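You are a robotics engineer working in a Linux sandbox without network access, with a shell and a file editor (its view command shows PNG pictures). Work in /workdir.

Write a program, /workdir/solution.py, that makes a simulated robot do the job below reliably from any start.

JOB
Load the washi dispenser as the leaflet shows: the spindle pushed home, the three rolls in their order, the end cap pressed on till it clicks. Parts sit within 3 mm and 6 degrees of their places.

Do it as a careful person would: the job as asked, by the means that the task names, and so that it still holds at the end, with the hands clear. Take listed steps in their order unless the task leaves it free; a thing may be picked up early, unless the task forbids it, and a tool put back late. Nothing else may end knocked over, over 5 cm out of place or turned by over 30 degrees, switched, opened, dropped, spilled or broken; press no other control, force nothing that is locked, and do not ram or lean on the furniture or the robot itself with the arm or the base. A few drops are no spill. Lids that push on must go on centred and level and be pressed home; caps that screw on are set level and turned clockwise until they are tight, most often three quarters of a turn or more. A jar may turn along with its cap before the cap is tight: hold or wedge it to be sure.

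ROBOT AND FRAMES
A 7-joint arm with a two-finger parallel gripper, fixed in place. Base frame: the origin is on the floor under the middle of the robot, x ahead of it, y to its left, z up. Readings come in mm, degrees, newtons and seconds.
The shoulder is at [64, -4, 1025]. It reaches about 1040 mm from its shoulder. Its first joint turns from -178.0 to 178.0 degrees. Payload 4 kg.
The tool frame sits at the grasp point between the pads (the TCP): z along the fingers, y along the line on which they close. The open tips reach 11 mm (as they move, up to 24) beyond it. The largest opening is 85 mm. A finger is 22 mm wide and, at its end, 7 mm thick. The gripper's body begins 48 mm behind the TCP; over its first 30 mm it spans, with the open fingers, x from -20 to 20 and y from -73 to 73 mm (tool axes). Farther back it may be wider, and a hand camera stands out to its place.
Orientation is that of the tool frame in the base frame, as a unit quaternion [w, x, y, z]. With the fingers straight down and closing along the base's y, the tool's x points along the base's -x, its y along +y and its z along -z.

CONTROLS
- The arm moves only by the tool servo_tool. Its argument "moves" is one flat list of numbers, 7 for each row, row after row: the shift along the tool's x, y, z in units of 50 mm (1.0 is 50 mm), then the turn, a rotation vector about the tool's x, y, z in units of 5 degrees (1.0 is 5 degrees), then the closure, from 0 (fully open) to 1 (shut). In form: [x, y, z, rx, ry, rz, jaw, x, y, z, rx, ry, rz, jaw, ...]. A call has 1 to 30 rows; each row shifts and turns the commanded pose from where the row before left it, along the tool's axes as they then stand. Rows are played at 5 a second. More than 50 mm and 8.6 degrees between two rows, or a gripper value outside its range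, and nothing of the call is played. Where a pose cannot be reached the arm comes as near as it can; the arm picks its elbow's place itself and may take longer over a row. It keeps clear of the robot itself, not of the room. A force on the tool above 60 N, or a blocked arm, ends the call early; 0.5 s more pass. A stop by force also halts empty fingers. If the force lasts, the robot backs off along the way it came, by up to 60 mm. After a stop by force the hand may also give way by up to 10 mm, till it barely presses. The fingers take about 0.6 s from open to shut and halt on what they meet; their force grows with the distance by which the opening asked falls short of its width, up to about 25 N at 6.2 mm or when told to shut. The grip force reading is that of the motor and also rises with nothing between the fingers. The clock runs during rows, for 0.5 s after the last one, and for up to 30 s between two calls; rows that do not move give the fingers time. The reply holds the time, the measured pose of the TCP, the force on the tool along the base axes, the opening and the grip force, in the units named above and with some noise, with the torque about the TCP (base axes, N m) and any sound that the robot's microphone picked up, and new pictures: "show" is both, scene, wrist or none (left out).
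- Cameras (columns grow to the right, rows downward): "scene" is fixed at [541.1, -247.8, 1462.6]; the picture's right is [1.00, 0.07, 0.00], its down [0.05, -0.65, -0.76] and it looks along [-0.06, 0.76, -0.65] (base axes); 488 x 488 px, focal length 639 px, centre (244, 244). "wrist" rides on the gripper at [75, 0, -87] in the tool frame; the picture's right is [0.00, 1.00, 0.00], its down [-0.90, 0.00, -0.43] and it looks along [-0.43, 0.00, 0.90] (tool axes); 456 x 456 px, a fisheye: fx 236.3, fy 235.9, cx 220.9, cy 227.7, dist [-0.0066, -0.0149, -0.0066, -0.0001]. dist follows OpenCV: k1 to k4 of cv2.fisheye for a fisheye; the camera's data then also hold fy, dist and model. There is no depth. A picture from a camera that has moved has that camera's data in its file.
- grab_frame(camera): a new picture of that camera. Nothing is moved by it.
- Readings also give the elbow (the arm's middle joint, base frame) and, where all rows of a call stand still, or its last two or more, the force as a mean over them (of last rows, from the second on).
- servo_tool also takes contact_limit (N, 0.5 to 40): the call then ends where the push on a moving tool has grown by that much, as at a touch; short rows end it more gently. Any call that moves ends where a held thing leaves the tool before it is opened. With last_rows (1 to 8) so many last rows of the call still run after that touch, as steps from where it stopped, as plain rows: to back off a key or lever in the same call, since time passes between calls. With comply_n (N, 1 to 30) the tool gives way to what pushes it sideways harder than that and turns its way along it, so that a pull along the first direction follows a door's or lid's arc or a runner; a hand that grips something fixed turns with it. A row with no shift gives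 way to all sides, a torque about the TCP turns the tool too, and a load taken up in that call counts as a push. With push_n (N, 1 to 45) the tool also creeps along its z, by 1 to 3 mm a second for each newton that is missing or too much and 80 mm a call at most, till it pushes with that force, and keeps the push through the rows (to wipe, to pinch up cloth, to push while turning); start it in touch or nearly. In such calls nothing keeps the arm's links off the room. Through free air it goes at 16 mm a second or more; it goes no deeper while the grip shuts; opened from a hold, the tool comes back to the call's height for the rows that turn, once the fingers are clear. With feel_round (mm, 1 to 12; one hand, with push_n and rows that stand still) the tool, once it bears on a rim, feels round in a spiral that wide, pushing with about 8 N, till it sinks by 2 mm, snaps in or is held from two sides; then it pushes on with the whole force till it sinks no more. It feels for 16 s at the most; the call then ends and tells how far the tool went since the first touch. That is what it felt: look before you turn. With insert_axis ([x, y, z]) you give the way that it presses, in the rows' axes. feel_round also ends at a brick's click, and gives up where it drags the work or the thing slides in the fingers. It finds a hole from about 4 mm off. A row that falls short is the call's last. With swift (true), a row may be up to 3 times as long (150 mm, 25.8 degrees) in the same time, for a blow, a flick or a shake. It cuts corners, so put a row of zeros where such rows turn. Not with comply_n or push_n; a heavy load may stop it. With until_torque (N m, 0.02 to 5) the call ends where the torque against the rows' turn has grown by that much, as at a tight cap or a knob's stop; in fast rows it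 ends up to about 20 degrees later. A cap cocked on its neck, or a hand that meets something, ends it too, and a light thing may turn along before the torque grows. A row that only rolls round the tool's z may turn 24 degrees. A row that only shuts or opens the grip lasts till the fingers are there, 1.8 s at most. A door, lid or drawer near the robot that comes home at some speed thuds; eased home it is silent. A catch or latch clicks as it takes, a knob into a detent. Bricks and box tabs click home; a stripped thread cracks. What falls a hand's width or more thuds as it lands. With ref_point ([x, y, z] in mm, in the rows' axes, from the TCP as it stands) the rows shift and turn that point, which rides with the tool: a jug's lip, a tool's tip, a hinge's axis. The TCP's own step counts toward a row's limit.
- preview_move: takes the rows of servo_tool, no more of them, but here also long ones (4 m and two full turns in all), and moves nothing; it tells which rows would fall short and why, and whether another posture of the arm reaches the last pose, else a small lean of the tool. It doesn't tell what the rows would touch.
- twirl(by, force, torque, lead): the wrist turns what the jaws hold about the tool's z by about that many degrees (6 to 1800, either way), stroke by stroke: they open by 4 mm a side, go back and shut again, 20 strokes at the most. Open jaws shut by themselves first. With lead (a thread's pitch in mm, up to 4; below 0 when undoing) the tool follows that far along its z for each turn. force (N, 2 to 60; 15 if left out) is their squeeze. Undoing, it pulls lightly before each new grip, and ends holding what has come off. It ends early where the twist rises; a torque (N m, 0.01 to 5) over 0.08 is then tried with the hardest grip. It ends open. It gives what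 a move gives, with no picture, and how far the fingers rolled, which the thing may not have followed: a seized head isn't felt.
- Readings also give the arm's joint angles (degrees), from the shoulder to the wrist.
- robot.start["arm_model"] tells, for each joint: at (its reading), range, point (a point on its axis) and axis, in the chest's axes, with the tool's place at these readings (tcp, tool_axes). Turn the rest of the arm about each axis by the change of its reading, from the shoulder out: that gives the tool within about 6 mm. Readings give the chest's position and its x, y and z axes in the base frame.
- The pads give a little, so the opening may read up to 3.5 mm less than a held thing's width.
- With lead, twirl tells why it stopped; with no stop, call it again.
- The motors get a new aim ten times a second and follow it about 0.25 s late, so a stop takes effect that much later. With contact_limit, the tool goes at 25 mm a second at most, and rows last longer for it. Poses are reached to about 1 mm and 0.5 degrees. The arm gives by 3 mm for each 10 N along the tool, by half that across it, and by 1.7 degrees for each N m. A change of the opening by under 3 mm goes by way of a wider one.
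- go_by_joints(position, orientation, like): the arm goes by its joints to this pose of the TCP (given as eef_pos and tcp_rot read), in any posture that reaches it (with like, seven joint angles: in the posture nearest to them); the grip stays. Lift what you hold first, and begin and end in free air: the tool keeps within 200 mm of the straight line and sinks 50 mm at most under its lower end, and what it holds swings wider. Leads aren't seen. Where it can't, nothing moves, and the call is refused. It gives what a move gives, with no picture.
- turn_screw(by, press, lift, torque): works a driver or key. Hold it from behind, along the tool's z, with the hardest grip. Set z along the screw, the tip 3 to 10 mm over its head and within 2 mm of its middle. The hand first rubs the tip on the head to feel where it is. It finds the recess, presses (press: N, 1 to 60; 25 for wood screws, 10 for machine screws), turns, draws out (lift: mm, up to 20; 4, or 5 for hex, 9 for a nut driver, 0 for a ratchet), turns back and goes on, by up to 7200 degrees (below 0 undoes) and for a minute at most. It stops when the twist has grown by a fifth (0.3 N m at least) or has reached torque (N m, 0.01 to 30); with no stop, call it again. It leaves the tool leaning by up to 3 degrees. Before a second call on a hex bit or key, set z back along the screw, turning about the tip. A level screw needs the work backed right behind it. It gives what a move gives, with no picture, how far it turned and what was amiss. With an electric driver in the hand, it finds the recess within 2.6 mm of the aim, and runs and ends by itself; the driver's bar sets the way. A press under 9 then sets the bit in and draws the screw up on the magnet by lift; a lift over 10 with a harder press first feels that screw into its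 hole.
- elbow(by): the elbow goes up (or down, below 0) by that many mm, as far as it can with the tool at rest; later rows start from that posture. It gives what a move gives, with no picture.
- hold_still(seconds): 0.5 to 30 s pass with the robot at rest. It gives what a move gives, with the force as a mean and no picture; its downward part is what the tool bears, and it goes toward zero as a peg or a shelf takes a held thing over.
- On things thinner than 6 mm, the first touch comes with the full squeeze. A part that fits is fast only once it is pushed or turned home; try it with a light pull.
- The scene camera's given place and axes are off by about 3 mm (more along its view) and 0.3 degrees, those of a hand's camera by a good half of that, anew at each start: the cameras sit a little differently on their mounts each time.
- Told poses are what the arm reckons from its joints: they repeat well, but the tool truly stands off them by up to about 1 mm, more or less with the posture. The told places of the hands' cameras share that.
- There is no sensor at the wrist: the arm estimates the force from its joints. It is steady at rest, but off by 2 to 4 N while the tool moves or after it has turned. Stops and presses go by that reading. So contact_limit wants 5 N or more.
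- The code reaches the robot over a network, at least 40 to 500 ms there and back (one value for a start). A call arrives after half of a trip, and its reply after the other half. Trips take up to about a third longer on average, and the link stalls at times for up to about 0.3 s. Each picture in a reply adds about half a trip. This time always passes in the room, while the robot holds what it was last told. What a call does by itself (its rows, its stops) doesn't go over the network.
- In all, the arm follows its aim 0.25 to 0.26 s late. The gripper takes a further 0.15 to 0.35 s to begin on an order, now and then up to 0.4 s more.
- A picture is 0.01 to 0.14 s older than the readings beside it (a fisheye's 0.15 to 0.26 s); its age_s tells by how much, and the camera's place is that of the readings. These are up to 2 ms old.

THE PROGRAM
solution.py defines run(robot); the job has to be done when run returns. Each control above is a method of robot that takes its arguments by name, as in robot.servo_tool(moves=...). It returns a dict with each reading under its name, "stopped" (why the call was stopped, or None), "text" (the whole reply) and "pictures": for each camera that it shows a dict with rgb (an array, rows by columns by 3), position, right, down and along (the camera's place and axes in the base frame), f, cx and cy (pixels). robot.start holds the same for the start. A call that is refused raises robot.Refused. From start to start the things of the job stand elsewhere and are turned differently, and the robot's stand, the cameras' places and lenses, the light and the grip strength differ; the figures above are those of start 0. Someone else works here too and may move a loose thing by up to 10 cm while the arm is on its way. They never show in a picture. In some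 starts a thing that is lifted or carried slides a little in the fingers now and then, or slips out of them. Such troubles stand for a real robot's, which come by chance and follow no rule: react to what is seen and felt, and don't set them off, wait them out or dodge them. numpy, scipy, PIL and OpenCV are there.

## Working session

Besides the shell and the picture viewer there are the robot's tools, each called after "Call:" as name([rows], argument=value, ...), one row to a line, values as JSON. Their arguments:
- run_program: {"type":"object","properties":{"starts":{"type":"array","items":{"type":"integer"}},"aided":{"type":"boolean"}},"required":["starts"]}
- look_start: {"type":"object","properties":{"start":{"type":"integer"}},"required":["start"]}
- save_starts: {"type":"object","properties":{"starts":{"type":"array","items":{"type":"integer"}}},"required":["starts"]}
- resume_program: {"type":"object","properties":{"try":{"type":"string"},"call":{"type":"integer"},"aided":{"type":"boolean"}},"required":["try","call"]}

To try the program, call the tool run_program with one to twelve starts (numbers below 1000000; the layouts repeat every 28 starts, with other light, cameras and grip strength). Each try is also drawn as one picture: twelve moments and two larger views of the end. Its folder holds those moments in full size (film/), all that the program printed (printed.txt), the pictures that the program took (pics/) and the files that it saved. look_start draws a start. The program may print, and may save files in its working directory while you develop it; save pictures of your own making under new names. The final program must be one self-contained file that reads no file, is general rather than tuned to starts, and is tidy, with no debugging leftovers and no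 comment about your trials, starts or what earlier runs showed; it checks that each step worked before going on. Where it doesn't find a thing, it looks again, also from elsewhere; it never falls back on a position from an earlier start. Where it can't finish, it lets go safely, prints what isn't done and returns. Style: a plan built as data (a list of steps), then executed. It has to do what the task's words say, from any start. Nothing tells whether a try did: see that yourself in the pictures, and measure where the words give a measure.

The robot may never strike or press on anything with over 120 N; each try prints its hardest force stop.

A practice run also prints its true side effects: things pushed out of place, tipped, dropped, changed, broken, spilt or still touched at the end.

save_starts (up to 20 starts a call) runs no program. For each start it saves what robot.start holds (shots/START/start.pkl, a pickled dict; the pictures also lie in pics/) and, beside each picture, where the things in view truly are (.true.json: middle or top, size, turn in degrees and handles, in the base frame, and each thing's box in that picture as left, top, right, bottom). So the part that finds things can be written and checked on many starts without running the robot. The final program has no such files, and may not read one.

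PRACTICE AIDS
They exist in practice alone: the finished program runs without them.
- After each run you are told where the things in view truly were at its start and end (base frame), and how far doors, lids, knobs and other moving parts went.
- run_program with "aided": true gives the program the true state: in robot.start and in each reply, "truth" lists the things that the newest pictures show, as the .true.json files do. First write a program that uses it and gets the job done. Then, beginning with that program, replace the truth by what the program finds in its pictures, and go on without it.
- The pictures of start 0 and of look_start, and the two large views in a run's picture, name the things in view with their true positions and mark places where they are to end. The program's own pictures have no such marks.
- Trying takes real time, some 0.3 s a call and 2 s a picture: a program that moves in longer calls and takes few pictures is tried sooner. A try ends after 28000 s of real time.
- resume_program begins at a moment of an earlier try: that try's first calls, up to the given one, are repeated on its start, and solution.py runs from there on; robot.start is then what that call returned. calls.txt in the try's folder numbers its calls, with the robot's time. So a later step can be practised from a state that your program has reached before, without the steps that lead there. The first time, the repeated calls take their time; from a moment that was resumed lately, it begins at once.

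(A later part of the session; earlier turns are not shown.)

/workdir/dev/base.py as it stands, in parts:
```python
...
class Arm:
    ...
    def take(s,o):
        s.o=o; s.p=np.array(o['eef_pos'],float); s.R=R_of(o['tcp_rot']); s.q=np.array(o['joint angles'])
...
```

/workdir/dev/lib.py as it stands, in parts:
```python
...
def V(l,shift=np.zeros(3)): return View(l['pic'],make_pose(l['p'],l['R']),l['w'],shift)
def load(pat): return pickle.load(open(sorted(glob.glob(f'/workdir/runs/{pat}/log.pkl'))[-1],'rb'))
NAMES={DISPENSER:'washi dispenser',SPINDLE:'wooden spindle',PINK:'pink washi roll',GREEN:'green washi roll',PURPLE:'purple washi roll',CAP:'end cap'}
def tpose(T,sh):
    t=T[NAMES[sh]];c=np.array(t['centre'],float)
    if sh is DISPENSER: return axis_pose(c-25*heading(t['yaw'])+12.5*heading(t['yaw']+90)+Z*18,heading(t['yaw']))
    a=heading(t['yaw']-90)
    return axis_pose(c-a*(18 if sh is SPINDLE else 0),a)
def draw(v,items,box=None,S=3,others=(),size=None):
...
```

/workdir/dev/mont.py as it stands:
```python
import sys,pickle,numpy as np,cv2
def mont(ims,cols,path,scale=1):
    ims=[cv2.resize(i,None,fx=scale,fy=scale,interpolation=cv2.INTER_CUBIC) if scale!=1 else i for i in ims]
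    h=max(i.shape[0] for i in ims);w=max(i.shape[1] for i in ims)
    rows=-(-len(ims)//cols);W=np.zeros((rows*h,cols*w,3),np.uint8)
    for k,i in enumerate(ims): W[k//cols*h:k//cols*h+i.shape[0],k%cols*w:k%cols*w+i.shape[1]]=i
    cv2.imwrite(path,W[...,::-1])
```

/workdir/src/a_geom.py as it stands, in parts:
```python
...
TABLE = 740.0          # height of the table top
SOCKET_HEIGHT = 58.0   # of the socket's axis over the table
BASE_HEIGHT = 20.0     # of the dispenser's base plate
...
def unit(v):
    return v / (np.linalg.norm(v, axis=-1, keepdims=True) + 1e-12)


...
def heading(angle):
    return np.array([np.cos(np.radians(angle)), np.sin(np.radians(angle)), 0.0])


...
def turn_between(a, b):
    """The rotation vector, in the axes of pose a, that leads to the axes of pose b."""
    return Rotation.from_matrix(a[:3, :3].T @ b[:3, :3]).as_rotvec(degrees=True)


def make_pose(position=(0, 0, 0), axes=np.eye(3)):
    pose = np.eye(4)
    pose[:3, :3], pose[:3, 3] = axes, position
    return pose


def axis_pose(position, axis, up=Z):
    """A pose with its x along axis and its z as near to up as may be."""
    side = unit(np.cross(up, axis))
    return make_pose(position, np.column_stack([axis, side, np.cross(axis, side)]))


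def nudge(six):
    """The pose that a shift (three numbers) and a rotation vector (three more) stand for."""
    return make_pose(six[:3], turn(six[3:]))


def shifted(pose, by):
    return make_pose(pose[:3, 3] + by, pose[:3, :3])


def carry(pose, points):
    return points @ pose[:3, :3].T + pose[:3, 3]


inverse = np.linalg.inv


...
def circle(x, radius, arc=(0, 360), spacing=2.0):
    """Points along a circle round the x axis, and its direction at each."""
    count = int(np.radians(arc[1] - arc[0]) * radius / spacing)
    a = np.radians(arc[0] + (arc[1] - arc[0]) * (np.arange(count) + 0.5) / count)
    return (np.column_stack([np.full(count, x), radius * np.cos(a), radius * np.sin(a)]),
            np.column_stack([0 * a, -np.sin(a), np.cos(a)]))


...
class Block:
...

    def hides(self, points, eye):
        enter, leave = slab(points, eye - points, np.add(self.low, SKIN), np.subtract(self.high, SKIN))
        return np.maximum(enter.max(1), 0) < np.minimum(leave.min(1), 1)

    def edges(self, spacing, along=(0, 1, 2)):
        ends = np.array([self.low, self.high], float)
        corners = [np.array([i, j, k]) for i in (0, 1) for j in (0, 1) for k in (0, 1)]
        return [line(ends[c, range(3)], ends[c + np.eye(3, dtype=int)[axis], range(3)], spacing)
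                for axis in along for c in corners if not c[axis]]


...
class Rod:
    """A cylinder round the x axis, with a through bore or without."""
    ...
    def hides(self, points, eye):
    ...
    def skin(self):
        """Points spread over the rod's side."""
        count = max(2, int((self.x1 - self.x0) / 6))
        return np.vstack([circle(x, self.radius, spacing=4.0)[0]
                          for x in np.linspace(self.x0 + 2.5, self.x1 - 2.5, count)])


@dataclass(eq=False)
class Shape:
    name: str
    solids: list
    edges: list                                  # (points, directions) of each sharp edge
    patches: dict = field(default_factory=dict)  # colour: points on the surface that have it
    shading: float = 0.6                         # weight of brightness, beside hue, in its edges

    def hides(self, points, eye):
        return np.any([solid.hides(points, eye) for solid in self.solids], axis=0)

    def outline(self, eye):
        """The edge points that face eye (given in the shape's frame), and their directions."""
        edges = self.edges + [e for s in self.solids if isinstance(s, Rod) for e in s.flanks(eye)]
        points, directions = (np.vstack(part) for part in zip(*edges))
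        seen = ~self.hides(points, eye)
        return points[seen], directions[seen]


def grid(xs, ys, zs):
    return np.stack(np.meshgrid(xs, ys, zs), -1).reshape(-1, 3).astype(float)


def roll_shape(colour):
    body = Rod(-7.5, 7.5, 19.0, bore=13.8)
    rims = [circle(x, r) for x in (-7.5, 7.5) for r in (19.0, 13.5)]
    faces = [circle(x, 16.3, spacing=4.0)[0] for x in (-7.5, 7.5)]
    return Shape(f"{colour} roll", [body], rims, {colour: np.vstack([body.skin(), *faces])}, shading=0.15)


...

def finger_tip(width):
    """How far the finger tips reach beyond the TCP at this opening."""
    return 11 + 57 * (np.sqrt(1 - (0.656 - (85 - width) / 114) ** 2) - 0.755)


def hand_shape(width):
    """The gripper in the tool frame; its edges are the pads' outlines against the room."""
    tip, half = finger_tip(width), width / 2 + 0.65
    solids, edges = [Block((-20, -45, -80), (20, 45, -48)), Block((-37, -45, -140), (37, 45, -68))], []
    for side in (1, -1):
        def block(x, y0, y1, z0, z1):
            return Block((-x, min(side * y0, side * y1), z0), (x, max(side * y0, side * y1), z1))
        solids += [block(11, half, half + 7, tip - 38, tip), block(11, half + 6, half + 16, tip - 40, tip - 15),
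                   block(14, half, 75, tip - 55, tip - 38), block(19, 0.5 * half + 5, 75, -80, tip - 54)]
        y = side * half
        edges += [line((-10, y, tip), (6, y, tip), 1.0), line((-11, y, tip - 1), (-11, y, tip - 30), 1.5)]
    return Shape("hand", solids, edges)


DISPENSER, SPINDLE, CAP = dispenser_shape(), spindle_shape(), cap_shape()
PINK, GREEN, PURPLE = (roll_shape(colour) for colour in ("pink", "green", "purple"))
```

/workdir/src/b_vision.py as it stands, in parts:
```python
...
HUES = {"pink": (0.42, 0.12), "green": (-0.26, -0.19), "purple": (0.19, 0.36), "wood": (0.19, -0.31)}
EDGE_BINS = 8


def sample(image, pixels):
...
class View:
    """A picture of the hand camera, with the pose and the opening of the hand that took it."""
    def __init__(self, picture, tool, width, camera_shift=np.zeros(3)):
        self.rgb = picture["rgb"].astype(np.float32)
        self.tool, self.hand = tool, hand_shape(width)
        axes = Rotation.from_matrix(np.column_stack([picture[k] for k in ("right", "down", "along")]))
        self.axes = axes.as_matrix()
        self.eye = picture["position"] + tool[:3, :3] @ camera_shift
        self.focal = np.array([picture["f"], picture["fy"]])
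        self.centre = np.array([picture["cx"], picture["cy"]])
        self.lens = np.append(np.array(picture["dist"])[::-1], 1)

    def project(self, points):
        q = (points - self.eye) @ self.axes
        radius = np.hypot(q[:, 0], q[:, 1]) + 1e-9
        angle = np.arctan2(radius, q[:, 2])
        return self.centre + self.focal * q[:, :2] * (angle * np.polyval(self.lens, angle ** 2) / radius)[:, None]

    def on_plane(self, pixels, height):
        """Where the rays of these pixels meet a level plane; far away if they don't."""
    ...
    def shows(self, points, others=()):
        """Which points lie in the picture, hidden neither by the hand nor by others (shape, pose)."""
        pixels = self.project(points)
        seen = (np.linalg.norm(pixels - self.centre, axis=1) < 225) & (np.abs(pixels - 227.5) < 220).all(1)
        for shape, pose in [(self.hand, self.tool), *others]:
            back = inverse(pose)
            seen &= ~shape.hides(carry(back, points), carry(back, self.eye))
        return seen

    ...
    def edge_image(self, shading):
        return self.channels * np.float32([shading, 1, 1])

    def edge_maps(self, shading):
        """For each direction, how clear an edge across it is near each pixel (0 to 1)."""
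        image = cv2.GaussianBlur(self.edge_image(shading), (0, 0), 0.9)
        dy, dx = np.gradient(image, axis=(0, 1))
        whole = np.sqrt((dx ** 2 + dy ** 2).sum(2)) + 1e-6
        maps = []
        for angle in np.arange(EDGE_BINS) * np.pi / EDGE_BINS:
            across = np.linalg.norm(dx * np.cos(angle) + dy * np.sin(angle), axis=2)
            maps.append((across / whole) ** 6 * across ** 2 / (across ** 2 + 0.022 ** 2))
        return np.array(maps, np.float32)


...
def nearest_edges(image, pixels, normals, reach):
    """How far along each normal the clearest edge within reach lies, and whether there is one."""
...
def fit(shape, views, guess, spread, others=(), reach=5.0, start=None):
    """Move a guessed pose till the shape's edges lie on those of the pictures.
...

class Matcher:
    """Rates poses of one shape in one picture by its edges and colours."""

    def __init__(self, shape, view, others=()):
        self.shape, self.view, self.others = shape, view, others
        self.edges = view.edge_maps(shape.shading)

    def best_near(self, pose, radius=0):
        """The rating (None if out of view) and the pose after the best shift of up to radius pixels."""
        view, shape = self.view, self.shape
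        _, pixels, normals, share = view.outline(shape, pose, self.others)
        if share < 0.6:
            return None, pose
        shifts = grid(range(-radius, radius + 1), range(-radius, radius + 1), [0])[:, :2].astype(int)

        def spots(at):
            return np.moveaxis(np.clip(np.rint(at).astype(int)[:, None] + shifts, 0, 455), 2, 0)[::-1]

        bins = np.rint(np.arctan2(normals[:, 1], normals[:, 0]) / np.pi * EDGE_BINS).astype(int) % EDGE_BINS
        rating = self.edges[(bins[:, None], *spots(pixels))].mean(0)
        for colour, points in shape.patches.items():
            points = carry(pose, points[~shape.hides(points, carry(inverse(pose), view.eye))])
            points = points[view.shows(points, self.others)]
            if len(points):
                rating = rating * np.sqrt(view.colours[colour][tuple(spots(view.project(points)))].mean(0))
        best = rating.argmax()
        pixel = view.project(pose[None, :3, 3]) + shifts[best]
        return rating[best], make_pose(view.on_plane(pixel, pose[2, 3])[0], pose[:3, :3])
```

View /workdir/v/b.png

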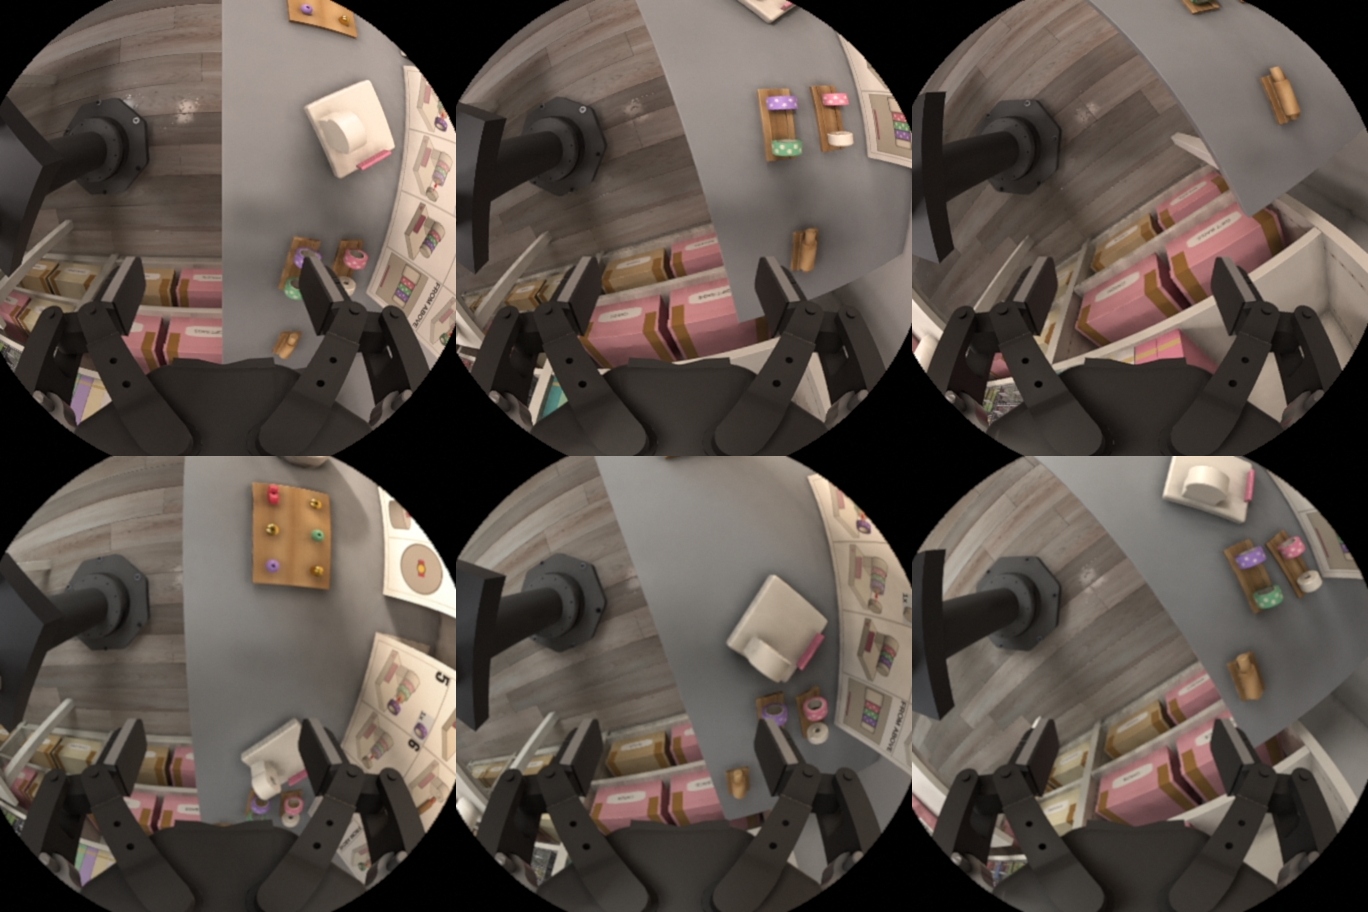

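```bash
cd /workdir; cat > dev/t2.py <<'E'
from lib import *
out=[]
def startview(s,shift=np.zeros(3)):
    d=pickle.load(open(f'/workdir/shots/{s}/start.pkl','rb'));q=d['tcp_rot']
    return View(d['pictures']['wrist'],make_pose(d['eef_pos'],Rotation.from_quat(q[1:]+q[:1]).as_matrix()),d['width'],shift)
cal={}
for s in range(28):
    v=startview(s);pose,sup=fit(v.hand,[v],v.tool,[3,3,3,.01,.01,.01],reach=6);out.append([*carry(inverse(v.tool),pose[:3,3]),sup]);cal[s]=-np.array(out[-1][:3])
out=np.array(out);print(np.median(out,0),out.mean(0),out.std(0),out[:,3].min())
for run,s in [('007_start13',13),('005_start15',15)]:
  L=load(run);print(run,cal[s]);ims=[]
  for l in L:
    if not l['tag'].startswith(('pre','front','lift')): continue
    sh=[k for k,n in NAMES.items() if n==l['tag'].split(' ',1)[1]][0]
    T=tpose(l['truth'],sh);r=[]
    if l['tag'].startswith('pre'):
        if T[:3,0]@l['R'][:,0]<0 and sh is not CAP: T=T@nudge(np.array([0,0,0,0,0,180.]))
    else: T=axis_pose(T[:3,3],l['R'][:,0])
    for shift in [np.zeros(3),cal[s]]:
        v=V(l,shift);p,sup=fit(sh,[v],T,[3,3,3,.01,2,3],reach=6)
        r+=[*carry(inverse(T),p[:3,3]),*turn_between(T,p)[1:],sup]
    print(l['tag'].ljust(24),np.array(r[:6]),np.array(r[6:]))
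    ims.append(draw(v,[(sh,p)],S=2,size=65))
  mont(ims,6,f'v/{"a" if s==13 else "b"}.png')
E
python dev/t2.py
```

```text
[-1.12 -0.37  0.85  1.  ] [-1.13 -0.29  1.18  0.98] [1.15 1.1  1.49 0.06] 0.6714285714285714
007_start13 [ 2.93  0.65 -4.02]
pre wooden spindle       [-0.47  0.23 -2.09 -1.46 -0.02  0.85] [ 2.18 -0.39  1.57 -1.3  -0.01  0.86]
lift wooden spindle      [-2.12 -0.44 -3.86 -0.62 -0.14  0.76] [ 0.6  -1.08 -0.04 -0.52 -0.14  0.79]
front wooden spindle     [-1.89 -0.82 -2.83 -0.57 -0.14  0.74] [ 0.81 -1.47  0.96 -0.44 -0.13  0.75]
pre pink washi roll      [-1.34 -0.97 -2.52 -0.25 -0.07  0.9 ] [ 1.32 -1.61  1.07 -0.4  -0.03  0.9 ]
lift pink washi roll     [-2.06 -0.1  -2.82 -0.01 -0.39  0.81] [ 0.68 -0.81  0.97 -0.14 -0.34  0.8 ]
front pink washi roll    [-1.96  0.29 -2.77 -0.35 -0.42  0.75] [ 0.79 -0.36  1.02 -0.49 -0.37  0.73]
pre green washi roll     [-2.   -0.48 -2.99 -0.73  0.02  0.85] [ 0.69 -1.15  0.59 -0.91  0.04  0.85]
lift green washi roll    [-2.52 -0.   -2.7  -0.6  -0.42  0.72] [ 0.24 -0.65  1.11 -0.77 -0.44  0.7 ]
front green washi roll   [-1.37  0.32 -3.21 -0.41  0.19  0.75] [ 1.36 -0.3   0.57 -0.58  0.15  0.72]
front green washi roll   [-2.05 -0.32 -2.92 -0.56  0.05  0.67] [ 0.7  -0.95  0.88 -0.72  0.03  0.63]
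pre purple washi roll    [-1.3   0.11 -3.24 -0.49  0.04  0.89] [ 1.39 -0.55  0.33 -0.68  0.06  0.88]
lift purple washi roll   [-2.28 -0.85 -2.89 -0.48  0.25  0.82] [ 0.61 -1.55  1.08 -0.55  0.21  0.85]
front purple washi roll  [-1.38 -0.09 -2.91 -0.51  0.25  0.82] [ 1.39 -0.76  0.91 -0.64  0.26  0.8 ]
pre end cap              [ 3.27  0.14 -3.64  1.43  0.16  0.8 ] [ 0.8   0.69 -0.49  1.73  0.21  0.79]
lift end cap             [-3.28  0.06 -4.9  -2.15 -0.05  0.85] [-0.5  -0.59 -1.08 -2.25 -0.03  0.84]
front end cap            [-2.48  0.42 -4.97 -1.95  0.03  0.85] [ 0.25 -0.21 -1.2  -2.08  0.05  0.84]
front end cap            [-2.8  -0.22 -4.09 -1.9  -0.11  0.82] [-0.11 -0.85 -0.35 -2.06 -0.09  0.83]
005_start15 [ 2.13 -0.13 -0.91]
pre wooden spindle       [ 0.8   0.92  0.5  -1.07  0.27  0.81] [ 2.83  1.05  1.29 -0.99  0.27  0.81]
lift wooden spindle      [-0.95  0.22 -0.18 -0.2   0.34  0.87] [ 1.1   0.36  0.65 -0.15  0.33  0.87]
front wooden spindle     [-2.29 -2.24 -0.36 -0.55  0.26  0.77] [-0.24 -2.1   0.47 -0.5   0.25  0.78]
pre pink washi roll      [ 0.11  0.8   1.1  -0.55  0.01  0.84] [ 2.16  0.92  1.87 -0.6   0.02  0.84]
lift pink washi roll     [ 0.41  0.89  0.78 -0.45 -0.11  0.7 ] [ 2.48  1.02  1.61 -0.49 -0.12  0.68]
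front pink washi roll    [-2.35  0.63 -0.06 -0.91 -0.14  0.73] [-0.29  0.76  0.75 -1.   -0.15  0.72]
pre green washi roll     [-0.12  1.37  0.5  -1.04 -0.11  0.8 ] [ 1.92  1.5   1.26 -1.12 -0.09  0.8 ]
lift green washi roll    [-0.22  0.97  1.16 -0.39 -0.18  0.69] [ 1.83  1.11  1.97 -0.46 -0.18  0.69]
front green washi roll   [-2.7   0.02  0.8  -0.76 -0.25  0.7 ] [-0.64  0.16  1.62 -0.82 -0.26  0.7 ]
pre purple washi roll    [-0.35  1.77  0.62 -0.83  0.45  0.91] [ 1.68  1.93  1.36 -0.91  0.47  0.9 ]
lift purple washi roll   [ 0.17  1.14  0.98 -0.3  -0.36  0.74] [ 2.23  1.28  1.81 -0.36 -0.37  0.75]
front purple washi roll  [-2.56  0.79  0.64 -1.04 -0.06  0.75] [-0.5   0.93  1.47 -1.09 -0.07  0.74]
pre end cap              [ 0.45  0.79 -0.22 -1.57  0.6   0.93] [ 2.42  0.93  0.42 -1.66  0.59  0.92]
lift end cap             [-0.85  0.55 -0.02 -1.76  0.82  0.88] [ 1.2   0.69  0.79 -1.81  0.81  0.88]
front end cap            [-1.08 -0.43 -0.56  3.81 -1.21  0.62] [-0.43 -0.24  0.13 -2.03  0.32  0.87]
```

View /workdir/v/a.png

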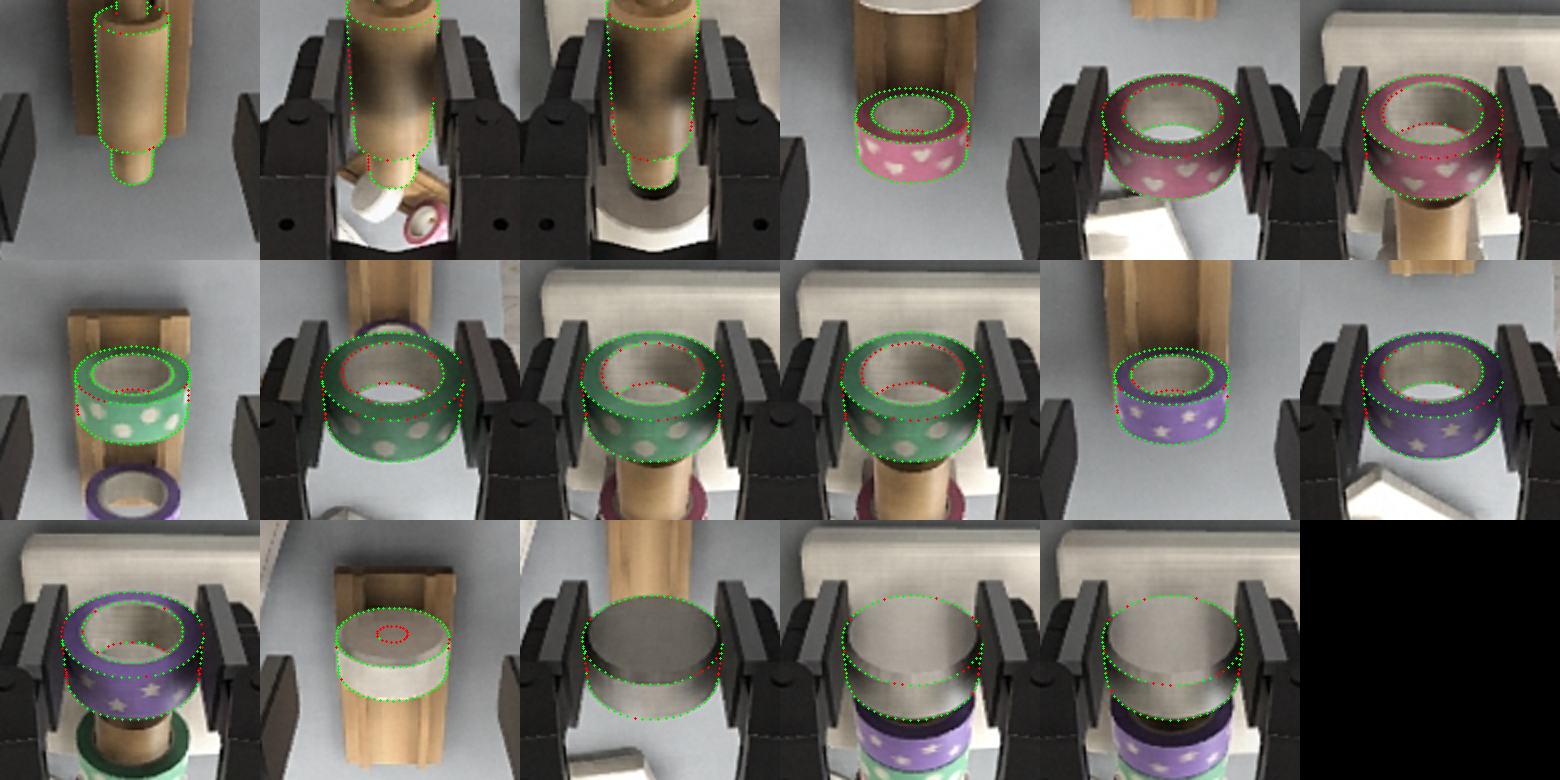

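```bash
cd /workdir; sed -i 's|width / 2 + 0.65|width / 2 + 0.2|' src/a_geom.py; cat > dev/t3.py <<'E'
from lib import *
ims=[]
for run,s in [('007_start13',13),('005_start15',15)]:
  L=load(run)
  for l in L:
    if l['tag'] in ('pre end cap','lift end cap','front end cap'):
        v=V(l);T=tpose(l['truth'],CAP);c=v.project(T[None,:3,3])[0].astype(int)
        ims.append(cv2.resize(l['pic']['rgb'][c[1]-65:c[1]+55,c[0]-55:c[0]+55],None,fx=3.5,fy=3.5,interpolation=cv2.INTER_CUBIC))
mont(ims,4,'v/c.png')
E
python dev/t3.py
```

```text
(no output)
```

View /workdir/v/c.png

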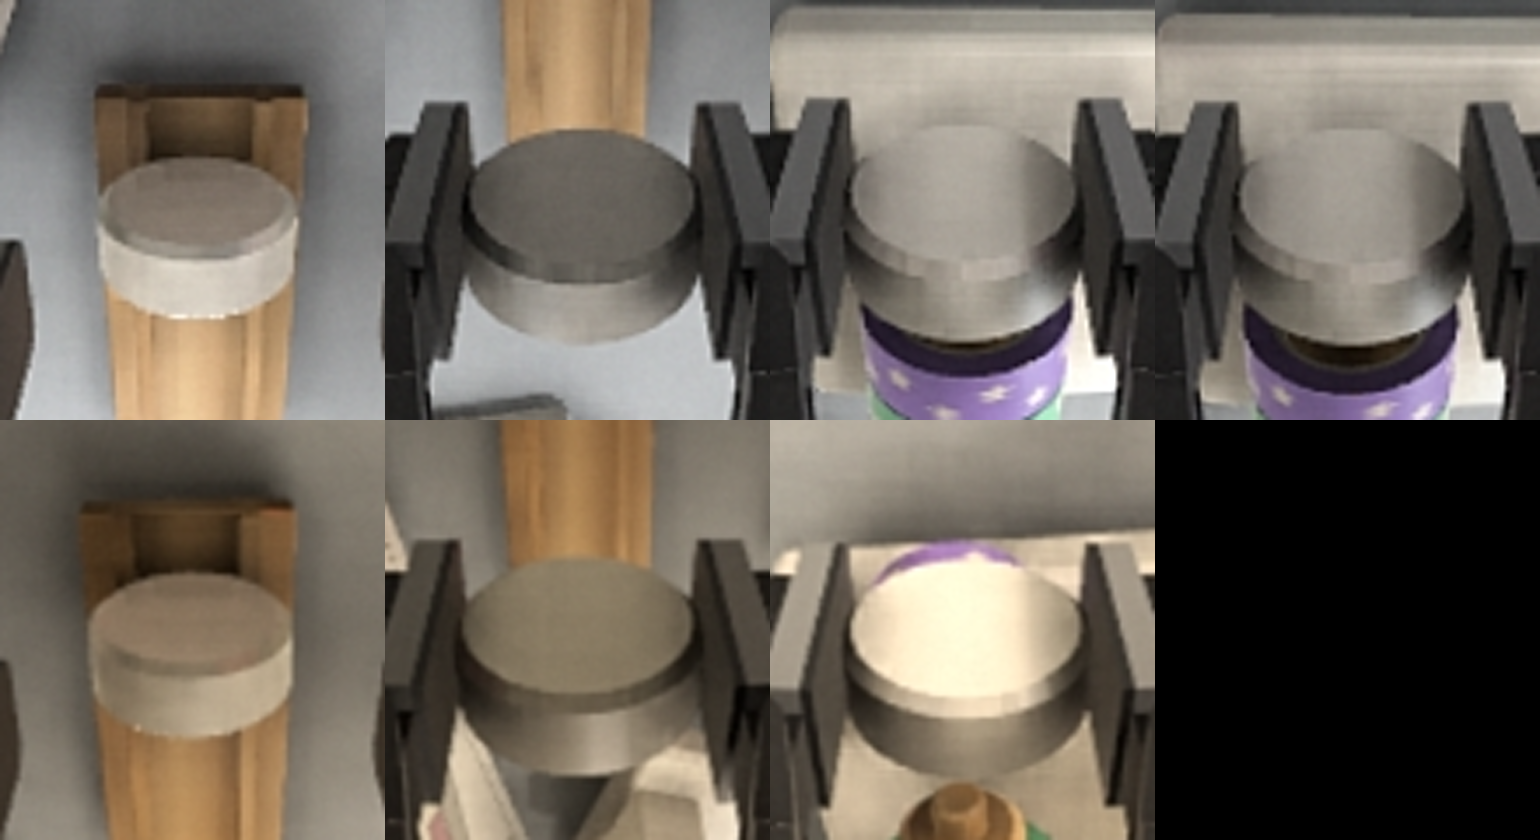

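```bash
cd /workdir; cat > dev/t4.py <<'E'
from lib import *
from scipy.optimize import minimize
def startcal(s):
    d=pickle.load(open(f'/workdir/shots/{s}/start.pkl','rb'));q=d['tcp_rot']
    v=View(d['pictures']['wrist'],make_pose(d['eef_pos'],Rotation.from_quat(q[1:]+q[:1]).as_matrix()),d['width'])
    pose,sup=fit(v.hand,[v],v.tool,[3,3,3,.01,.01,.01],reach=6);return -carry(inverse(v.tool),pose[:3,3])
data={k:[] for k in NAMES}
for run,s in [('007_start13',13),('005_start15',15)]:
  L=load(run);c=startcal(s)
  for l in L:
    if not l['tag'].startswith(('pre','front','lift','grip')): continue
    sh=[k for k,n in NAMES.items() if n==l['tag'].split(' ',1)[1]][0]
    T=tpose(l['truth'],sh)
    if l['tag'].startswith('pre'):
        if T[:3,0]@l['R'][:,0]<0 and sh is not CAP: T=T@nudge(np.array([0,0,0,0,0,180.]))
    else: T=axis_pose(T[:3,3],l['R'][:,0])
    data[sh].append((V(l,c),T,l['tag']))
def report(sh,D):
    # per-edge mean signed offset (mm, radial-out positive), by quadrant
    E=[];res={}
    for v,T,tag in D:
        p,sup=fit(sh,[v],T,[3,3,3,.01,2,3],reach=6);E.append([*carry(inverse(T),p[:3,3]),*turn_between(T,p)[1:],sup])
        pts,px,n,_=v.outline(sh,p);off,ok=nearest_edges(v.edge_image(sh.shading),px,n,2.5)
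        rad=unit(pts*(0,1,1));g=((v.project(carry(p,pts+.1*rad))-px)*n).sum(1)*10;gx=((v.project(carry(p,pts+.1*X))-px)*n).sum(1)*10
        for q,o,k,a,b in zip(pts,off,ok,g,gx):
            key=(round(q[0],1),round(np.hypot(q[1],q[2]),1))
            if not any(abs(e[0][0,0]-q[0])<1e-6 for e in sh.edges): key=('flank',key[1])
            if k: res.setdefault(key,[]).append((a,b,o))
    E=np.array(E);print(sh.name,'mean',E.mean(0),'sd',E.std(0))
    for k,r in res.items():
        r=np.array(r);w=np.ones(len(r))
        for _ in range(8):
            x=np.linalg.solve((r[:,:2].T*w)@r[:,:2]+np.eye(2),(r[:,:2].T*w)@r[:,2]);w=1/(1+((r[:,2]-r[:,:2]@x)/.4)**2)
        print('   ',k,len(r),'dr,dx',x,'inl',w.mean().round(2))
def cap(a=5.5,r=17,b=7.5,i=-7.5):
    return Shape('cap',[Rod(i,a,19.),Rod(a-.5,b,r)],[circle(i,19.),circle(a,19.),circle(b,r)])
report(cap(),data[CAP])
ro=Shape('roll',[Rod(-7.5,7.5,19.,12.7)],[circle(x,r) for x in (-7.5,7.5) for r in (19,13.5)],shading=.15)
report(ro,data[PINK]+data[GREEN]+data[PURPLE])
report(SPINDLE,data[SPINDLE])
E
python dev/t4.py
```

```text
cap mean [ 0.27  0.01 -0.79 -0.94  0.35  0.9 ] sd [1.08 0.75 0.76 0.94 0.51 0.03]
    (np.float64(-7.5), np.float64(19.0)) 289 dr,dx [-0.05  0.3 ] inl 0.74
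    (np.float64(5.5), np.float64(19.0)) 389 dr,dx [ 0.05 -0.03] inl 0.67
    (np.float64(7.5), np.float64(17.0)) 427 dr,dx [ 0.05 -0.1 ] inl 0.78
    ('flank', np.float64(19.0)) 89 dr,dx [ 0.11 -0.  ] inl 0.7
    ('flank', np.float64(17.0)) 29 dr,dx [ 0.1 -0. ] inl 0.89
roll mean [ 0.31  0.03  0.18 -0.8  -0.13  0.84] sd [0.89 1.11 0.48 0.23 0.31 0.05]
    (np.float64(-7.5), np.float64(19.0)) 694 dr,dx [-0.11 -0.17] inl 0.83
    (np.float64(7.5), np.float64(19.0)) 1356 dr,dx [-0.13  0.04] inl 0.74
    (np.float64(7.5), np.float64(13.5)) 1050 dr,dx [0.41 0.07] inl 0.79
    ('flank', np.float64(19.0)) 214 dr,dx [-0.17  0.  ] inl 0.5
spindle mean [ 0.57 -0.51 -0.05 -0.77  0.08  0.82] sd [0.94 1.01 0.47 0.31 0.2  0.04]
    (np.float64(-19.5), np.float64(7.7)) 96 dr,dx [0.14 0.17] inl 0.93
    (np.float64(0.0), np.float64(12.0)) 150 dr,dx [-0.11 -0.21] inl 0.77
    (np.float64(46.3), np.float64(12.0)) 248 dr,dx [0.02 0.04] inl 0.65
    (np.float64(55.6), np.float64(4.7)) 148 dr,dx [ 0.4  -0.23] inl 0.55
    ('flank', np.float64(8.0)) 88 dr,dx [-0.03  0.  ] inl 0.73
    ('flank', np.float64(12.0)) 290 dr,dx [-0.07 -0.  ] inl 0.57
    ('flank', np.float64(5.0)) 58 dr,dx [0.01 0.  ] inl 0.74
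```

```bash
cd /workdir; python - <<'E'
s=open('src/a_geom.py').read()
a=s.index('@dataclass(eq=False)\nclass Shape'); b=s.index('    def hides(self, points, eye):\n        return np.any')
s=s[:a]+'''@dataclass(eq=False)
class Shape:
    name: str
    solids: list
    edges: list                                  # (points, directions) of each sharp edge
    patches: dict = field(default_factory=dict)  # colour: points on the surface that have it
    shading: float = 0.6                         # weight of brightness, beside hue, in its edges
    mark: tuple = ()                             # colour, middle and size of the spot to search for
    height: float = 0.0                          # of its origin over the table, as it is laid out
    lies: list = field(default_factory=list)     # (axis, height) for each way that it may lie

'''+s[b:]
a=s.index('def roll_shape'); b=s.index('def finger_tip')
s=s[:a]+'''def any_heading(height, step, span=360):
    return [(heading(angle), height) for angle in range(0, span, step)]


def roll_shape(colour):
    body = Rod(-7.5, 7.5, 18.9, bore=12.7)
    rims = [circle(x, r) for x in (-7.5, 7.5) for r in (18.9, 13.9)]
    faces = [circle(x, 16.3, spacing=4.0)[0] for x in (-7.5, 7.5)]
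    return Shape(f"{colour} roll", [body], rims, {colour: np.vstack([body.skin(), *faces])}, 0.15,
                 (colour, (0, 0, 0), 8), lies=any_heading(27, 15, 180) + [(Z, 7.5)])


def cap_shape():
    body, crown = Rod(-7.2, 5.5, 19.0), Rod(5.0, 7.4, 17.0)
    rims = [circle(-7.2, 19.0), circle(5.5, 19.0), circle(7.4, 17.0)]
    faces = [circle(x, 13.0, spacing=8.0)[0] for x in (-7.5, 7.5)]
    return Shape("end cap", [body, crown], rims, {"white": np.vstack([body.skin(), *faces])}, 0.6,
                 ("white", (0, 0, 8), 7), lies=any_heading(27, 15) + [(Z, 7.5)])


def spindle_shape():
    tenon, body, peg = Rod(-19.4, 0.5, 8.0), Rod(-0.2, 46.3, 11.95), Rod(46.0, 55.4, 5.0)
    rims = [circle(-19.4, 7.8), circle(-0.2, 11.9), circle(46.3, 12.0), circle(55.4, 5.0, spacing=1.5)]
    return Shape("spindle", [tenon, body, peg], rims, {"wood": np.vstack([tenon.skin(), body.skin()])}, 0.4,
                 ("wood", (22, 0, -4), 16), lies=any_heading(20, 8))


def dispenser_shape():
    top = BASE_HEIGHT - SOCKET_HEIGHT
    base = Block((-29.3, -64.3, -SOCKET_HEIGHT), (79.3, 39.3, top - 0.7))
    blade = Block((0.3, -61.0, top - 1), (55.3, -57.0, top + 16))
    post = Block((-25.0, -19.5, top - 1), (0.0, 19.5, -10.0))
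    head = Rod(-25.0, 0.0, 22.0)
    rims = [circle(-25.0, 22.0, (-20, 200)), circle(0.0, 22.0, (-20, 200)), circle(0.0, 8.2, spacing=1.5)]
    colours = {"white": np.vstack([grid(range(-20, 75, 15), range(-48, 35, 15), [top]), head.skin()]),
               "pink": grid(range(4, 55, 4), [-60.5, -57.5], [top + 16])}
    return Shape("dispenser", [base, blade, post, head],
                 base.edges(3.0, (0, 1)) + blade.edges(2.5, (0, 2)) + rims, colours, 0.6,
                 ("white", (25, -12.5, top), 35), lies=any_heading(SOCKET_HEIGHT, 6))


'''+s[b:]
s=s.replace("    height: float = 0.0                          # of its origin over the table, as it is laid out\n","")
s=s.replace(", lies=any_heading",", any_heading")
s=s.replace('''    side = unit(np.cross(up, axis))
''','''    side = unit(np.cross(up + 1e-6 * X, axis))
''')
open('src/a_geom.py','w').write(s)
s=open('src/b_vision.py').read()
s=s[:s.index('class Matcher')]
s=s.replace('''        self.tool, self.hand = tool, hand_shape(width)
''','''        self.tool, self.hand = tool, hand_shape(width)
        self.covers = [(self.hand, tool)]  # what rides with the camera and hides the room
        self.edge_cache = {}
''').replace("in [(self.hand, self.tool), *others]:","in [*self.covers, *others]:")
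s=s.replace('''        image = cv2.GaussianBlur(self.edge_image(shading), (0, 0), 0.9)
''','''        if shading in self.edge_cache:
            return self.edge_cache[shading]
        image = cv2.GaussianBlur(self.edge_image(shading), (0, 0), 0.9)
''').replace("        return np.array(maps, np.float32)","        return self.edge_cache.setdefault(shading, np.array(maps, np.float32))")
s+='''# ---------------------------------------------------------------- searching pictures

def rate(shape, view, pose, others=(), radius=0):
    """How well a pose matches a picture's edges and colours (None if it is out of view).

    The pose may be shifted by up to radius pixels; the best rating and its pose are returned.
    """
    _, pixels, normals, share = view.outline(shape, pose, others)
    if share < 0.6:
        return None, pose
    shifts = grid(range(-radius, radius + 1), range(-radius, radius + 1), [0])[:, :2].astype(int)

    def spots(at):
        at = np.clip(np.rint(at).astype(int), radius, PICTURE - 1 - radius)
        return (at @ (1, PICTURE))[:, None] + shifts @ (1, PICTURE)

    bins = np.rint(np.arctan2(normals[:, 1], normals[:, 0]) / np.pi * EDGE_BINS).astype(int) % EDGE_BINS
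    rating = view.edge_maps(shape.shading).take(bins[:, None] * PICTURE ** 2 + spots(pixels)).mean(0)
    for colour, points in shape.patches.items():
        points = carry(pose, points[~shape.hides(points, carry(inverse(pose), view.eye))])
        points = points[view.shows(points, others)]
        if len(points):
            rating = rating * np.sqrt(view.colours[colour].take(spots(view.project(points))).mean(0))
    best = rating.argmax()
    pixel = view.project(pose[None, :3, 3]) + shifts[best]
    return rating[best], make_pose(view.on_plane(pixel, pose[2, 3])[0], pose[:3, :3])


def rate_in_all(shape, views, pose, others=()):
    """The mean rating over the pictures that have the pose in view; a single one counts for less."""
    ratings = [r for r, _ in (rate(shape, view, pose, others, 1) for view in views) if r is not None]
    return sum(ratings) / (len(ratings) + (0.15 if len(ratings) < len(views) else 0))


def spots_of_colour(views, colour, height, size, count):
    """The clearest spots of a colour and size on a level plane, from all pictures together."""
    pitch = 4.0
    xs, ys = np.arange(100, 1000, pitch), np.arange(-350, 850, pitch)
    points = grid(xs, ys, [height])
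    total, weight = np.zeros(len(points)), np.full(len(points), 1e-9)
    for view in views:
        distance = np.linalg.norm(points - view.eye, axis=1)
        near = np.flatnonzero(distance < 2.2 * (view.eye[2] - height))
        near = near[view.shows(points[near])]
        columns, rows = np.rint(view.project(points[near])).astype(int).T
        total[near] += view.colours[colour][rows, columns] * distance[near] ** -2
        weight[near] += distance[near] ** -2
    image = (total / weight).reshape(len(ys), len(xs))
    spots = cv2.GaussianBlur(image, (0, 0), size / pitch) - 0.8 * cv2.GaussianBlur(image, (0, 0), 2.2 * size / pitch)
    peaks = np.flatnonzero((spots > 0.05) & (spots == cv2.dilate(spots, np.ones((7, 7)))))
    return points[peaks[np.argsort(-spots.take(peaks))[:count]]]


def search(shape, views, others=(), count=8):
    """The likeliest poses of a shape in the pictures, each with its rating, the best first."""
    colour, middle, size = shape.mark
    hints = []
    for spot in spots_of_colour(views, colour, TABLE + shape.lies[0][1] + middle[2], size, count):
        view = min(views, key=lambda v: np.linalg.norm(v.project(spot[None]) - v.centre + (0, 50))
                   + 500 * ~v.shows(spot[None])[0])
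        radius = int((7 + size / 3) * view.focal[0] / np.linalg.norm(spot - view.eye))
        for axis, height in shape.lies:
            pose = axis_pose(view.on_plane(view.project(spot[None]), TABLE + height + middle[2])[0], axis)
            hints.append(rate(shape, view, shifted(pose, -pose[:3, :3] @ middle), others, radius))
    hints = sorted((hint for hint in hints if hint[0]), key=lambda hint: -hint[0])
    tried, found = [], []
    for rating, pose in hints:
        if len(tried) == 4 or rating < 0.5 * hints[0][0]:
            break
        if not any(alike(pose, other, 15, 25) for other in tried):
            tried.append(pose)
            pose, _ = fit(shape, views, pose, (5, 5, 3, 0.01, 0.5, 6), others)
            found.append((rate_in_all(shape, views, pose, others), pose))
    return sorted(found, key=lambda hit: -hit[0])
'''
s=s.replace("EDGE_BINS = 8\n","EDGE_BINS = 8\nPICTURE = 456  # side of the hand camera's picture, in pixels\n")
open('src/b_vision.py','w').write(s)
s=open('src/a_geom.py').read()
s=s.replace('''inverse = np.linalg.inv
''','''def angle_between(a, b):
    return np.degrees(np.arccos(np.clip(unit(a) @ unit(b), -1, 1)))


def alike(a, b, distance, angle):
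    """Whether two poses differ by less than this in place and in the direction of their x axes."""
    return np.linalg.norm(a[:3, 3] - b[:3, 3]) < distance and angle_between(a[:3, 0], b[:3, 0]) < angle


inverse = np.linalg.inv
''')
open('src/a_geom.py','w').write(s)
E
cat >> dev/lib.py <<'E'
def calib(l):
    v=V(l);pose,sup=fit(v.hand,[v],v.tool,[3,3,3,.01,.01,.01],reach=6);return -carry(inverse(v.tool),pose[:3,3])
def perr(sh,pose,T):
    a=angle_between(pose[:3,0],T[:3,0])
    if 'roll' in sh.name: a=min(a,180-a)
    return np.linalg.norm(pose[:3,3]-T[:3,3]),a
E
cat > dev/t5.py <<'E'
from lib import *
import time
for f in sorted(glob.glob('/workdir/runs/008*/log.pkl')):
    L=pickle.load(open(f,'rb'))[:3];c=calib(L[0]);vs=[V(l,c) for l in L];T=L[-1]['truth'];t0=time.time()
    s=f[-10:-8]
    for sh in NAMES:
        r=search(sh,vs)
        if NAMES[sh] not in T: print('  no truth',sh.name);continue
        print(s,sh.name[:6],' | '.join('%.2f %4.0f %3.0f'%(a,*perr(sh,p,tpose(T,sh))) for a,p in r[:3]),end='  ##' if sh not in (PINK,CAP) else '\n')
    print('t',round(time.time()-t0,1))
E
python dev/t5.py
```

```text
28 dispen 0.22  190 100 | 0.18  312  62 | 0.00  713 122  ##28 spindl 0.51    2   1 | 0.46   34 175 | 0.41  317   6  ##28 pink r 0.63    2   1 | 0.00  644  70 | 0.00  643   6
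28 green  0.58    2   1 | 0.57    2   0 | 0.32  262   3  ##28 purple 0.67    1   0 | 0.46  269   5 | 0.40    6  13  ##28 end ca 0.55  620  33 | 0.52  628 146 | 0.33  572 147
t 6.0
29 dispen 0.00  590  28 | 0.00  446 110 | 0.00  418 121  ##29 spindl 0.47    3   0 | 0.39  263   0 | 0.39   34 175  ##29 pink r 0.58  410  68 | 0.51    4   0 | 0.38  439  52
29 green  0.65    1   1 | 0.26   23  89  ##29 purple 0.65    2   0 | 0.36  226  31  ##29 end ca 0.55    2   1 | 0.40  243   6 | 0.36  226  15
t 6.1
30 dispen 0.68    1   0  ##30 spindl 0.46    4   1 | 0.36  427  98 | 0.35  231  77  ##30 pink r 0.63  348  80 | 0.53    2   2 | 0.39  217  76
30 green  0.58    2   1 | 0.41    4  21 | 0.32   24  81  ##30 purple 0.64    2   1  ##30 end ca 0.55    3   3 | 0.47    3 179 | 0.37  517  17
t 5.5
31 dispen 0.57    4   2 | 0.37  681 162 | 0.25   28  14  ##31 spindl 0.47    3   2 | 0.44  290  17 | 0.42   32 176  ##31 pink r 0.62    5   1 | 0.29  431  66
31 green  0.60    2   1 | 0.59    2   2 | 0.47    4  13  ##31 purple 0.70    1   1 | 0.33  293  43 | 0.31  295  11  ##31 end ca 0.54    2   0 | 0.52  591  46 | 0.49  217  10
t 6.3
32 dispen 0.61    3   0 | 0.26  612  85 | 0.22  338  18  ##32 spindl 0.47    4   5 | 0.41   31 174 | 0.32  322  79  ##32 pink r 0.61    2   0 | 0.58  399  75 | 0.39  431  70
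32 green  0.50    2   2 | 0.39    3  25 | 0.29   31  88  ##32 purple 0.62    2   1 | 0.44    2  23 | 0.30   26  83  ##32 end ca 0.56    2   2 | 0.52  440  11 | 0.52  440 166
t 5.9
33 dispen 0.60    1   1  ##33 spindl 0.51    1   0 | 0.43   29 173 | 0.38  547 174  ##33 pink r 0.62    2   3 | 0.51  402  72 | 0.45  345  67
33 green  0.52    3   1 | 0.31    5  29 | 0.30  216  17  ##33 purple 0.60    2   0 | 0.35    5  24 | 0.31  229  15  ##33 end ca 0.65  494   6 | 0.58  489 173 | 0.58  499 178
t 5.6
34 dispen 0.73    4   1  ##34 spindl 0.53    6   1 | 0.41   30 173 | 0.40  307  11  ##34 pink r 0.55  409  65 | 0.38  432  62 | 0.00  459  45
34 green  0.65    3   1 | 0.64    3   5 | 0.56    2  14  ##34 purple 0.71    4   0 | 0.35   22  81 | 0.33  375  64  ##34 end ca 0.69    3   2 | 0.64    2 179 | 0.50  457   3
t 4.6
35 dispen 0.69    2   0  ##35 spindl 0.49    3   2 | 0.38   33 168 | 0.36  250  10  ##35 pink r 0.35  510  37 | 0.26  438  65 | 0.00  445  90
35 green  0.64    2   1  ##35 purple 0.66    2   1 | 0.28  419  56  ##35 end ca 0.52  435  16 | 0.45  424 166 | 0.36  391  80
t 4.7
36 dispen 0.67    1   1 | 0.39  657 163  ##36 spindl 0.49    6   1 | 0.47   39 178 | 0.45  311  25  ##36 pink r 0.55    2   1 | 0.47  452  81 | 0.31  457  76
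36 green  0.61    2   0 | 0.48    2  14 | 0.34    3  28  ##36 purple 0.76    1   1 | 0.35  445  11 | 0.35  439  36  ##36 end ca 0.59    2   0 | 0.52    1 180 | 0.51  558  33
t 5.3
37 dispen 0.50    1   1 | 0.35  477 151  ##37 spindl 0.50    3   0 | 0.44  301  22 | 0.41   34 174  ##37 pink r 0.58    1   1 | 0.42  540  44 | 0.38  426  88
37 green  0.63    1   1 | 0.32  286   2 | 0.28    3  33  ##37 purple 0.69    1   1 | 0.32  436  34 | 0.29   27  90  ##37 end ca 0.54  529  37 | 0.54  415  39 | 0.53  529 141
t 5.7
38 dispen 0.67    5   1  ##38 spindl 0.51    9   1 | 0.46   31 176 | 0.39  203  18  ##38 pink r 0.48  448  31 | 0.47  449  30 | 0.37  291  77
38 green  0.54    7   0 | 0.26  211  20  ##38 purple 0.66    4   2 | 0.41    3  21 | 0.40    4  23  ##38 end ca 0.56    5   2 | 0.48  306  98 | 0.00  489  27
t 5.6
41 dispen 0.62    2   1 | 0.00  644  69  ##41 spindl 0.58    2   0 | 0.47   34 178 | 0.44  264  19  ##41 pink r 0.76    1   0 | 0.74    2   3 | 0.48  384  44
41 green  0.67    4   1 | 0.42    6  22 | 0.25  253   2  ##41 purple 0.69    2   0 | 0.33  407  25 | 0.32   23  88  ##41 end ca 0.63    2   0 | 0.55  533   6 | 0.00  541 172
t 5.2
```

```bash
cd /workdir; cat > dev/t6.py <<'E'
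from lib import *
ims=[]
for s in sys.argv[1:]:
    L=load(f'008_start{s}')[:3];c=calib(L[0]);vs=[V(l,c) for l in L]
    print([v.grey for v in vs])
    for v in vs[:3]:
        ims.append(v.rgb.astype(np.uint8))
    for v in vs[:3]:
        m=v.colours;ims.append((np.dstack([m['white']+m['pink']+.6*m['wood'],m['white']+m['green']+.4*m['wood'],m['white']+m['purple']+.5*m['pink']]).clip(0,1)*255).astype(np.uint8))
mont(ims,6,'v/a.png',.55)
E
python dev/t6.py 28 29 35 37 38
python - <<'E'
import json,numpy as np,glob
for s in range(28):
    T={}
    for f in glob.glob(f'/workdir/shots/{s}/pics/*.true.json'):
        d=json.load(open(f));d=d['things'] if isinstance(d,dict) else d
        for t in d:T[t['name']]=t
    L=T.get('leaflet');D=T.get('washi dispenser')
    if not L or not D: print(s,'-');continue
    a=np.radians(L['yaw']+90);n=np.array([np.cos(a),np.sin(a),0]);t=np.array([n[1],-n[0],0]);e=np.array(L['centre'])@n-72
    f=lambda k:'%4.0f,%4.0f,%4.0f'%(e-np.array(T[k]['centre'])@n,np.array(T[k]['centre'])@t,(T[k]['yaw']-L['yaw']-90+180)%360-180) if k in T else '      -       '
    print('%2d n %3.0f edge %3.0f mid %4.0f'%(s,L['yaw']+90,e,np.array(L['centre'])@t),'D',f('washi dispenser'),'S',f('wooden spindle'),'C',f('end cap'),'Pk',f('pink washi roll'),'G',f('green washi roll'))
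E
```

```text
[array([106.84,  96.64,  89.86], dtype=float32), array([105.72,  95.44,  88.77], dtype=float32), array([105.88,  93.43,  84.9 ], dtype=float32)]
[array([136.33, 131.93, 121.28], dtype=float32), array([123.19, 118.85, 109.03], dtype=float32), array([107.94, 103.26,  94.11], dtype=float32)]
[array([146.13, 143.82, 135.71], dtype=float32), array([122.76, 121.65, 115.27], dtype=float32), array([117.86, 117.14, 111.6 ], dtype=float32)]
[array([145.94, 144.68, 135.3 ], dtype=float32), array([124.42, 122.67, 114.22], dtype=float32), array([114.32, 112.51, 105.2 ], dtype=float32)]
[array([167.86, 162.06, 151.92], dtype=float32), array([146.23, 139.92, 130.12], dtype=float32), array([141.18, 133.04, 121.95], dtype=float32)]
 0 n  45 edge 832 mid   -0 D  107, -81,  31 S  146, 332,  -8 C   78, 165,  -2 Pk   74, 111, 178 G  166, 162,  -7
1 -
 2 n  48 edge 712 mid  241 D  154, 116, -71 S  152, 547,  14 C  108, 453, -20 Pk   87, 402, 161 G  216, 398,  -8
3 -
4 -
5 -
 6 n  45 edge 732 mid -240 D  162, 113,-112 S   74, 501,  -5 C  144, 303,  -4 Pk  139, 249, 177 G  198, 421,   2
7 -
 8 n  45 edge 769 mid  103 D  135, -59,  97 S   92, 412,  23 C   84, 237,  -1 Pk   81, 183, 179 G  188, 302,  -2
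9 -
10 -
11 -
12 n  40 edge 723 mid   61 D  141, -71,  89 S  120, 396,  -2 C   53, 199,  29 Pk   78, 150,-150 G  198, 199,  -9
13 n  45 edge 698 mid   78 D  111, -24,-142 S  127, 398, -23 C   52, 245,  22 Pk   71, 193,-158 G  193, 269,  -9
14 -
15 n  48 edge 756 mid  129 D   96,  -9, 144 S  203, 373, -14 C   67, 208, -13 Pk   53, 156, 168 G  172, 193, -27
16 n  40 edge 713 mid   28 D  131, -72, -39 S  178, 322,  35 C   53, 183,  18 Pk   69, 130,-162 G  147, 198,  -6
17 -
18 -
19 -
20 n  44 edge 725 mid  142 D   96, 157, 126 S   22, 434,  20 C   93, 347,   6 Pk   98, 292,-174 G  219, 302,   9
21 -
22 -
23 -
24 n  42 edge 708 mid  162 D  116, 109, 171 S   47, 409,   4 C   67, 316, -13 Pk   52, 263, 167 G  179, 406,  -1
25 -
26 n  45 edge 735 mid  108 D   90,  52,-176 S  173, 437, -36 C   71, 257, -25 Pk   47, 207, 156 G  188, 330,   8
27 n  45 edge 728 mid  170 D  104,  79,-165 S  204, 369,  -3 C   67, 374,   2 Pk   67, 318,-178 G  137, 240, -32
```

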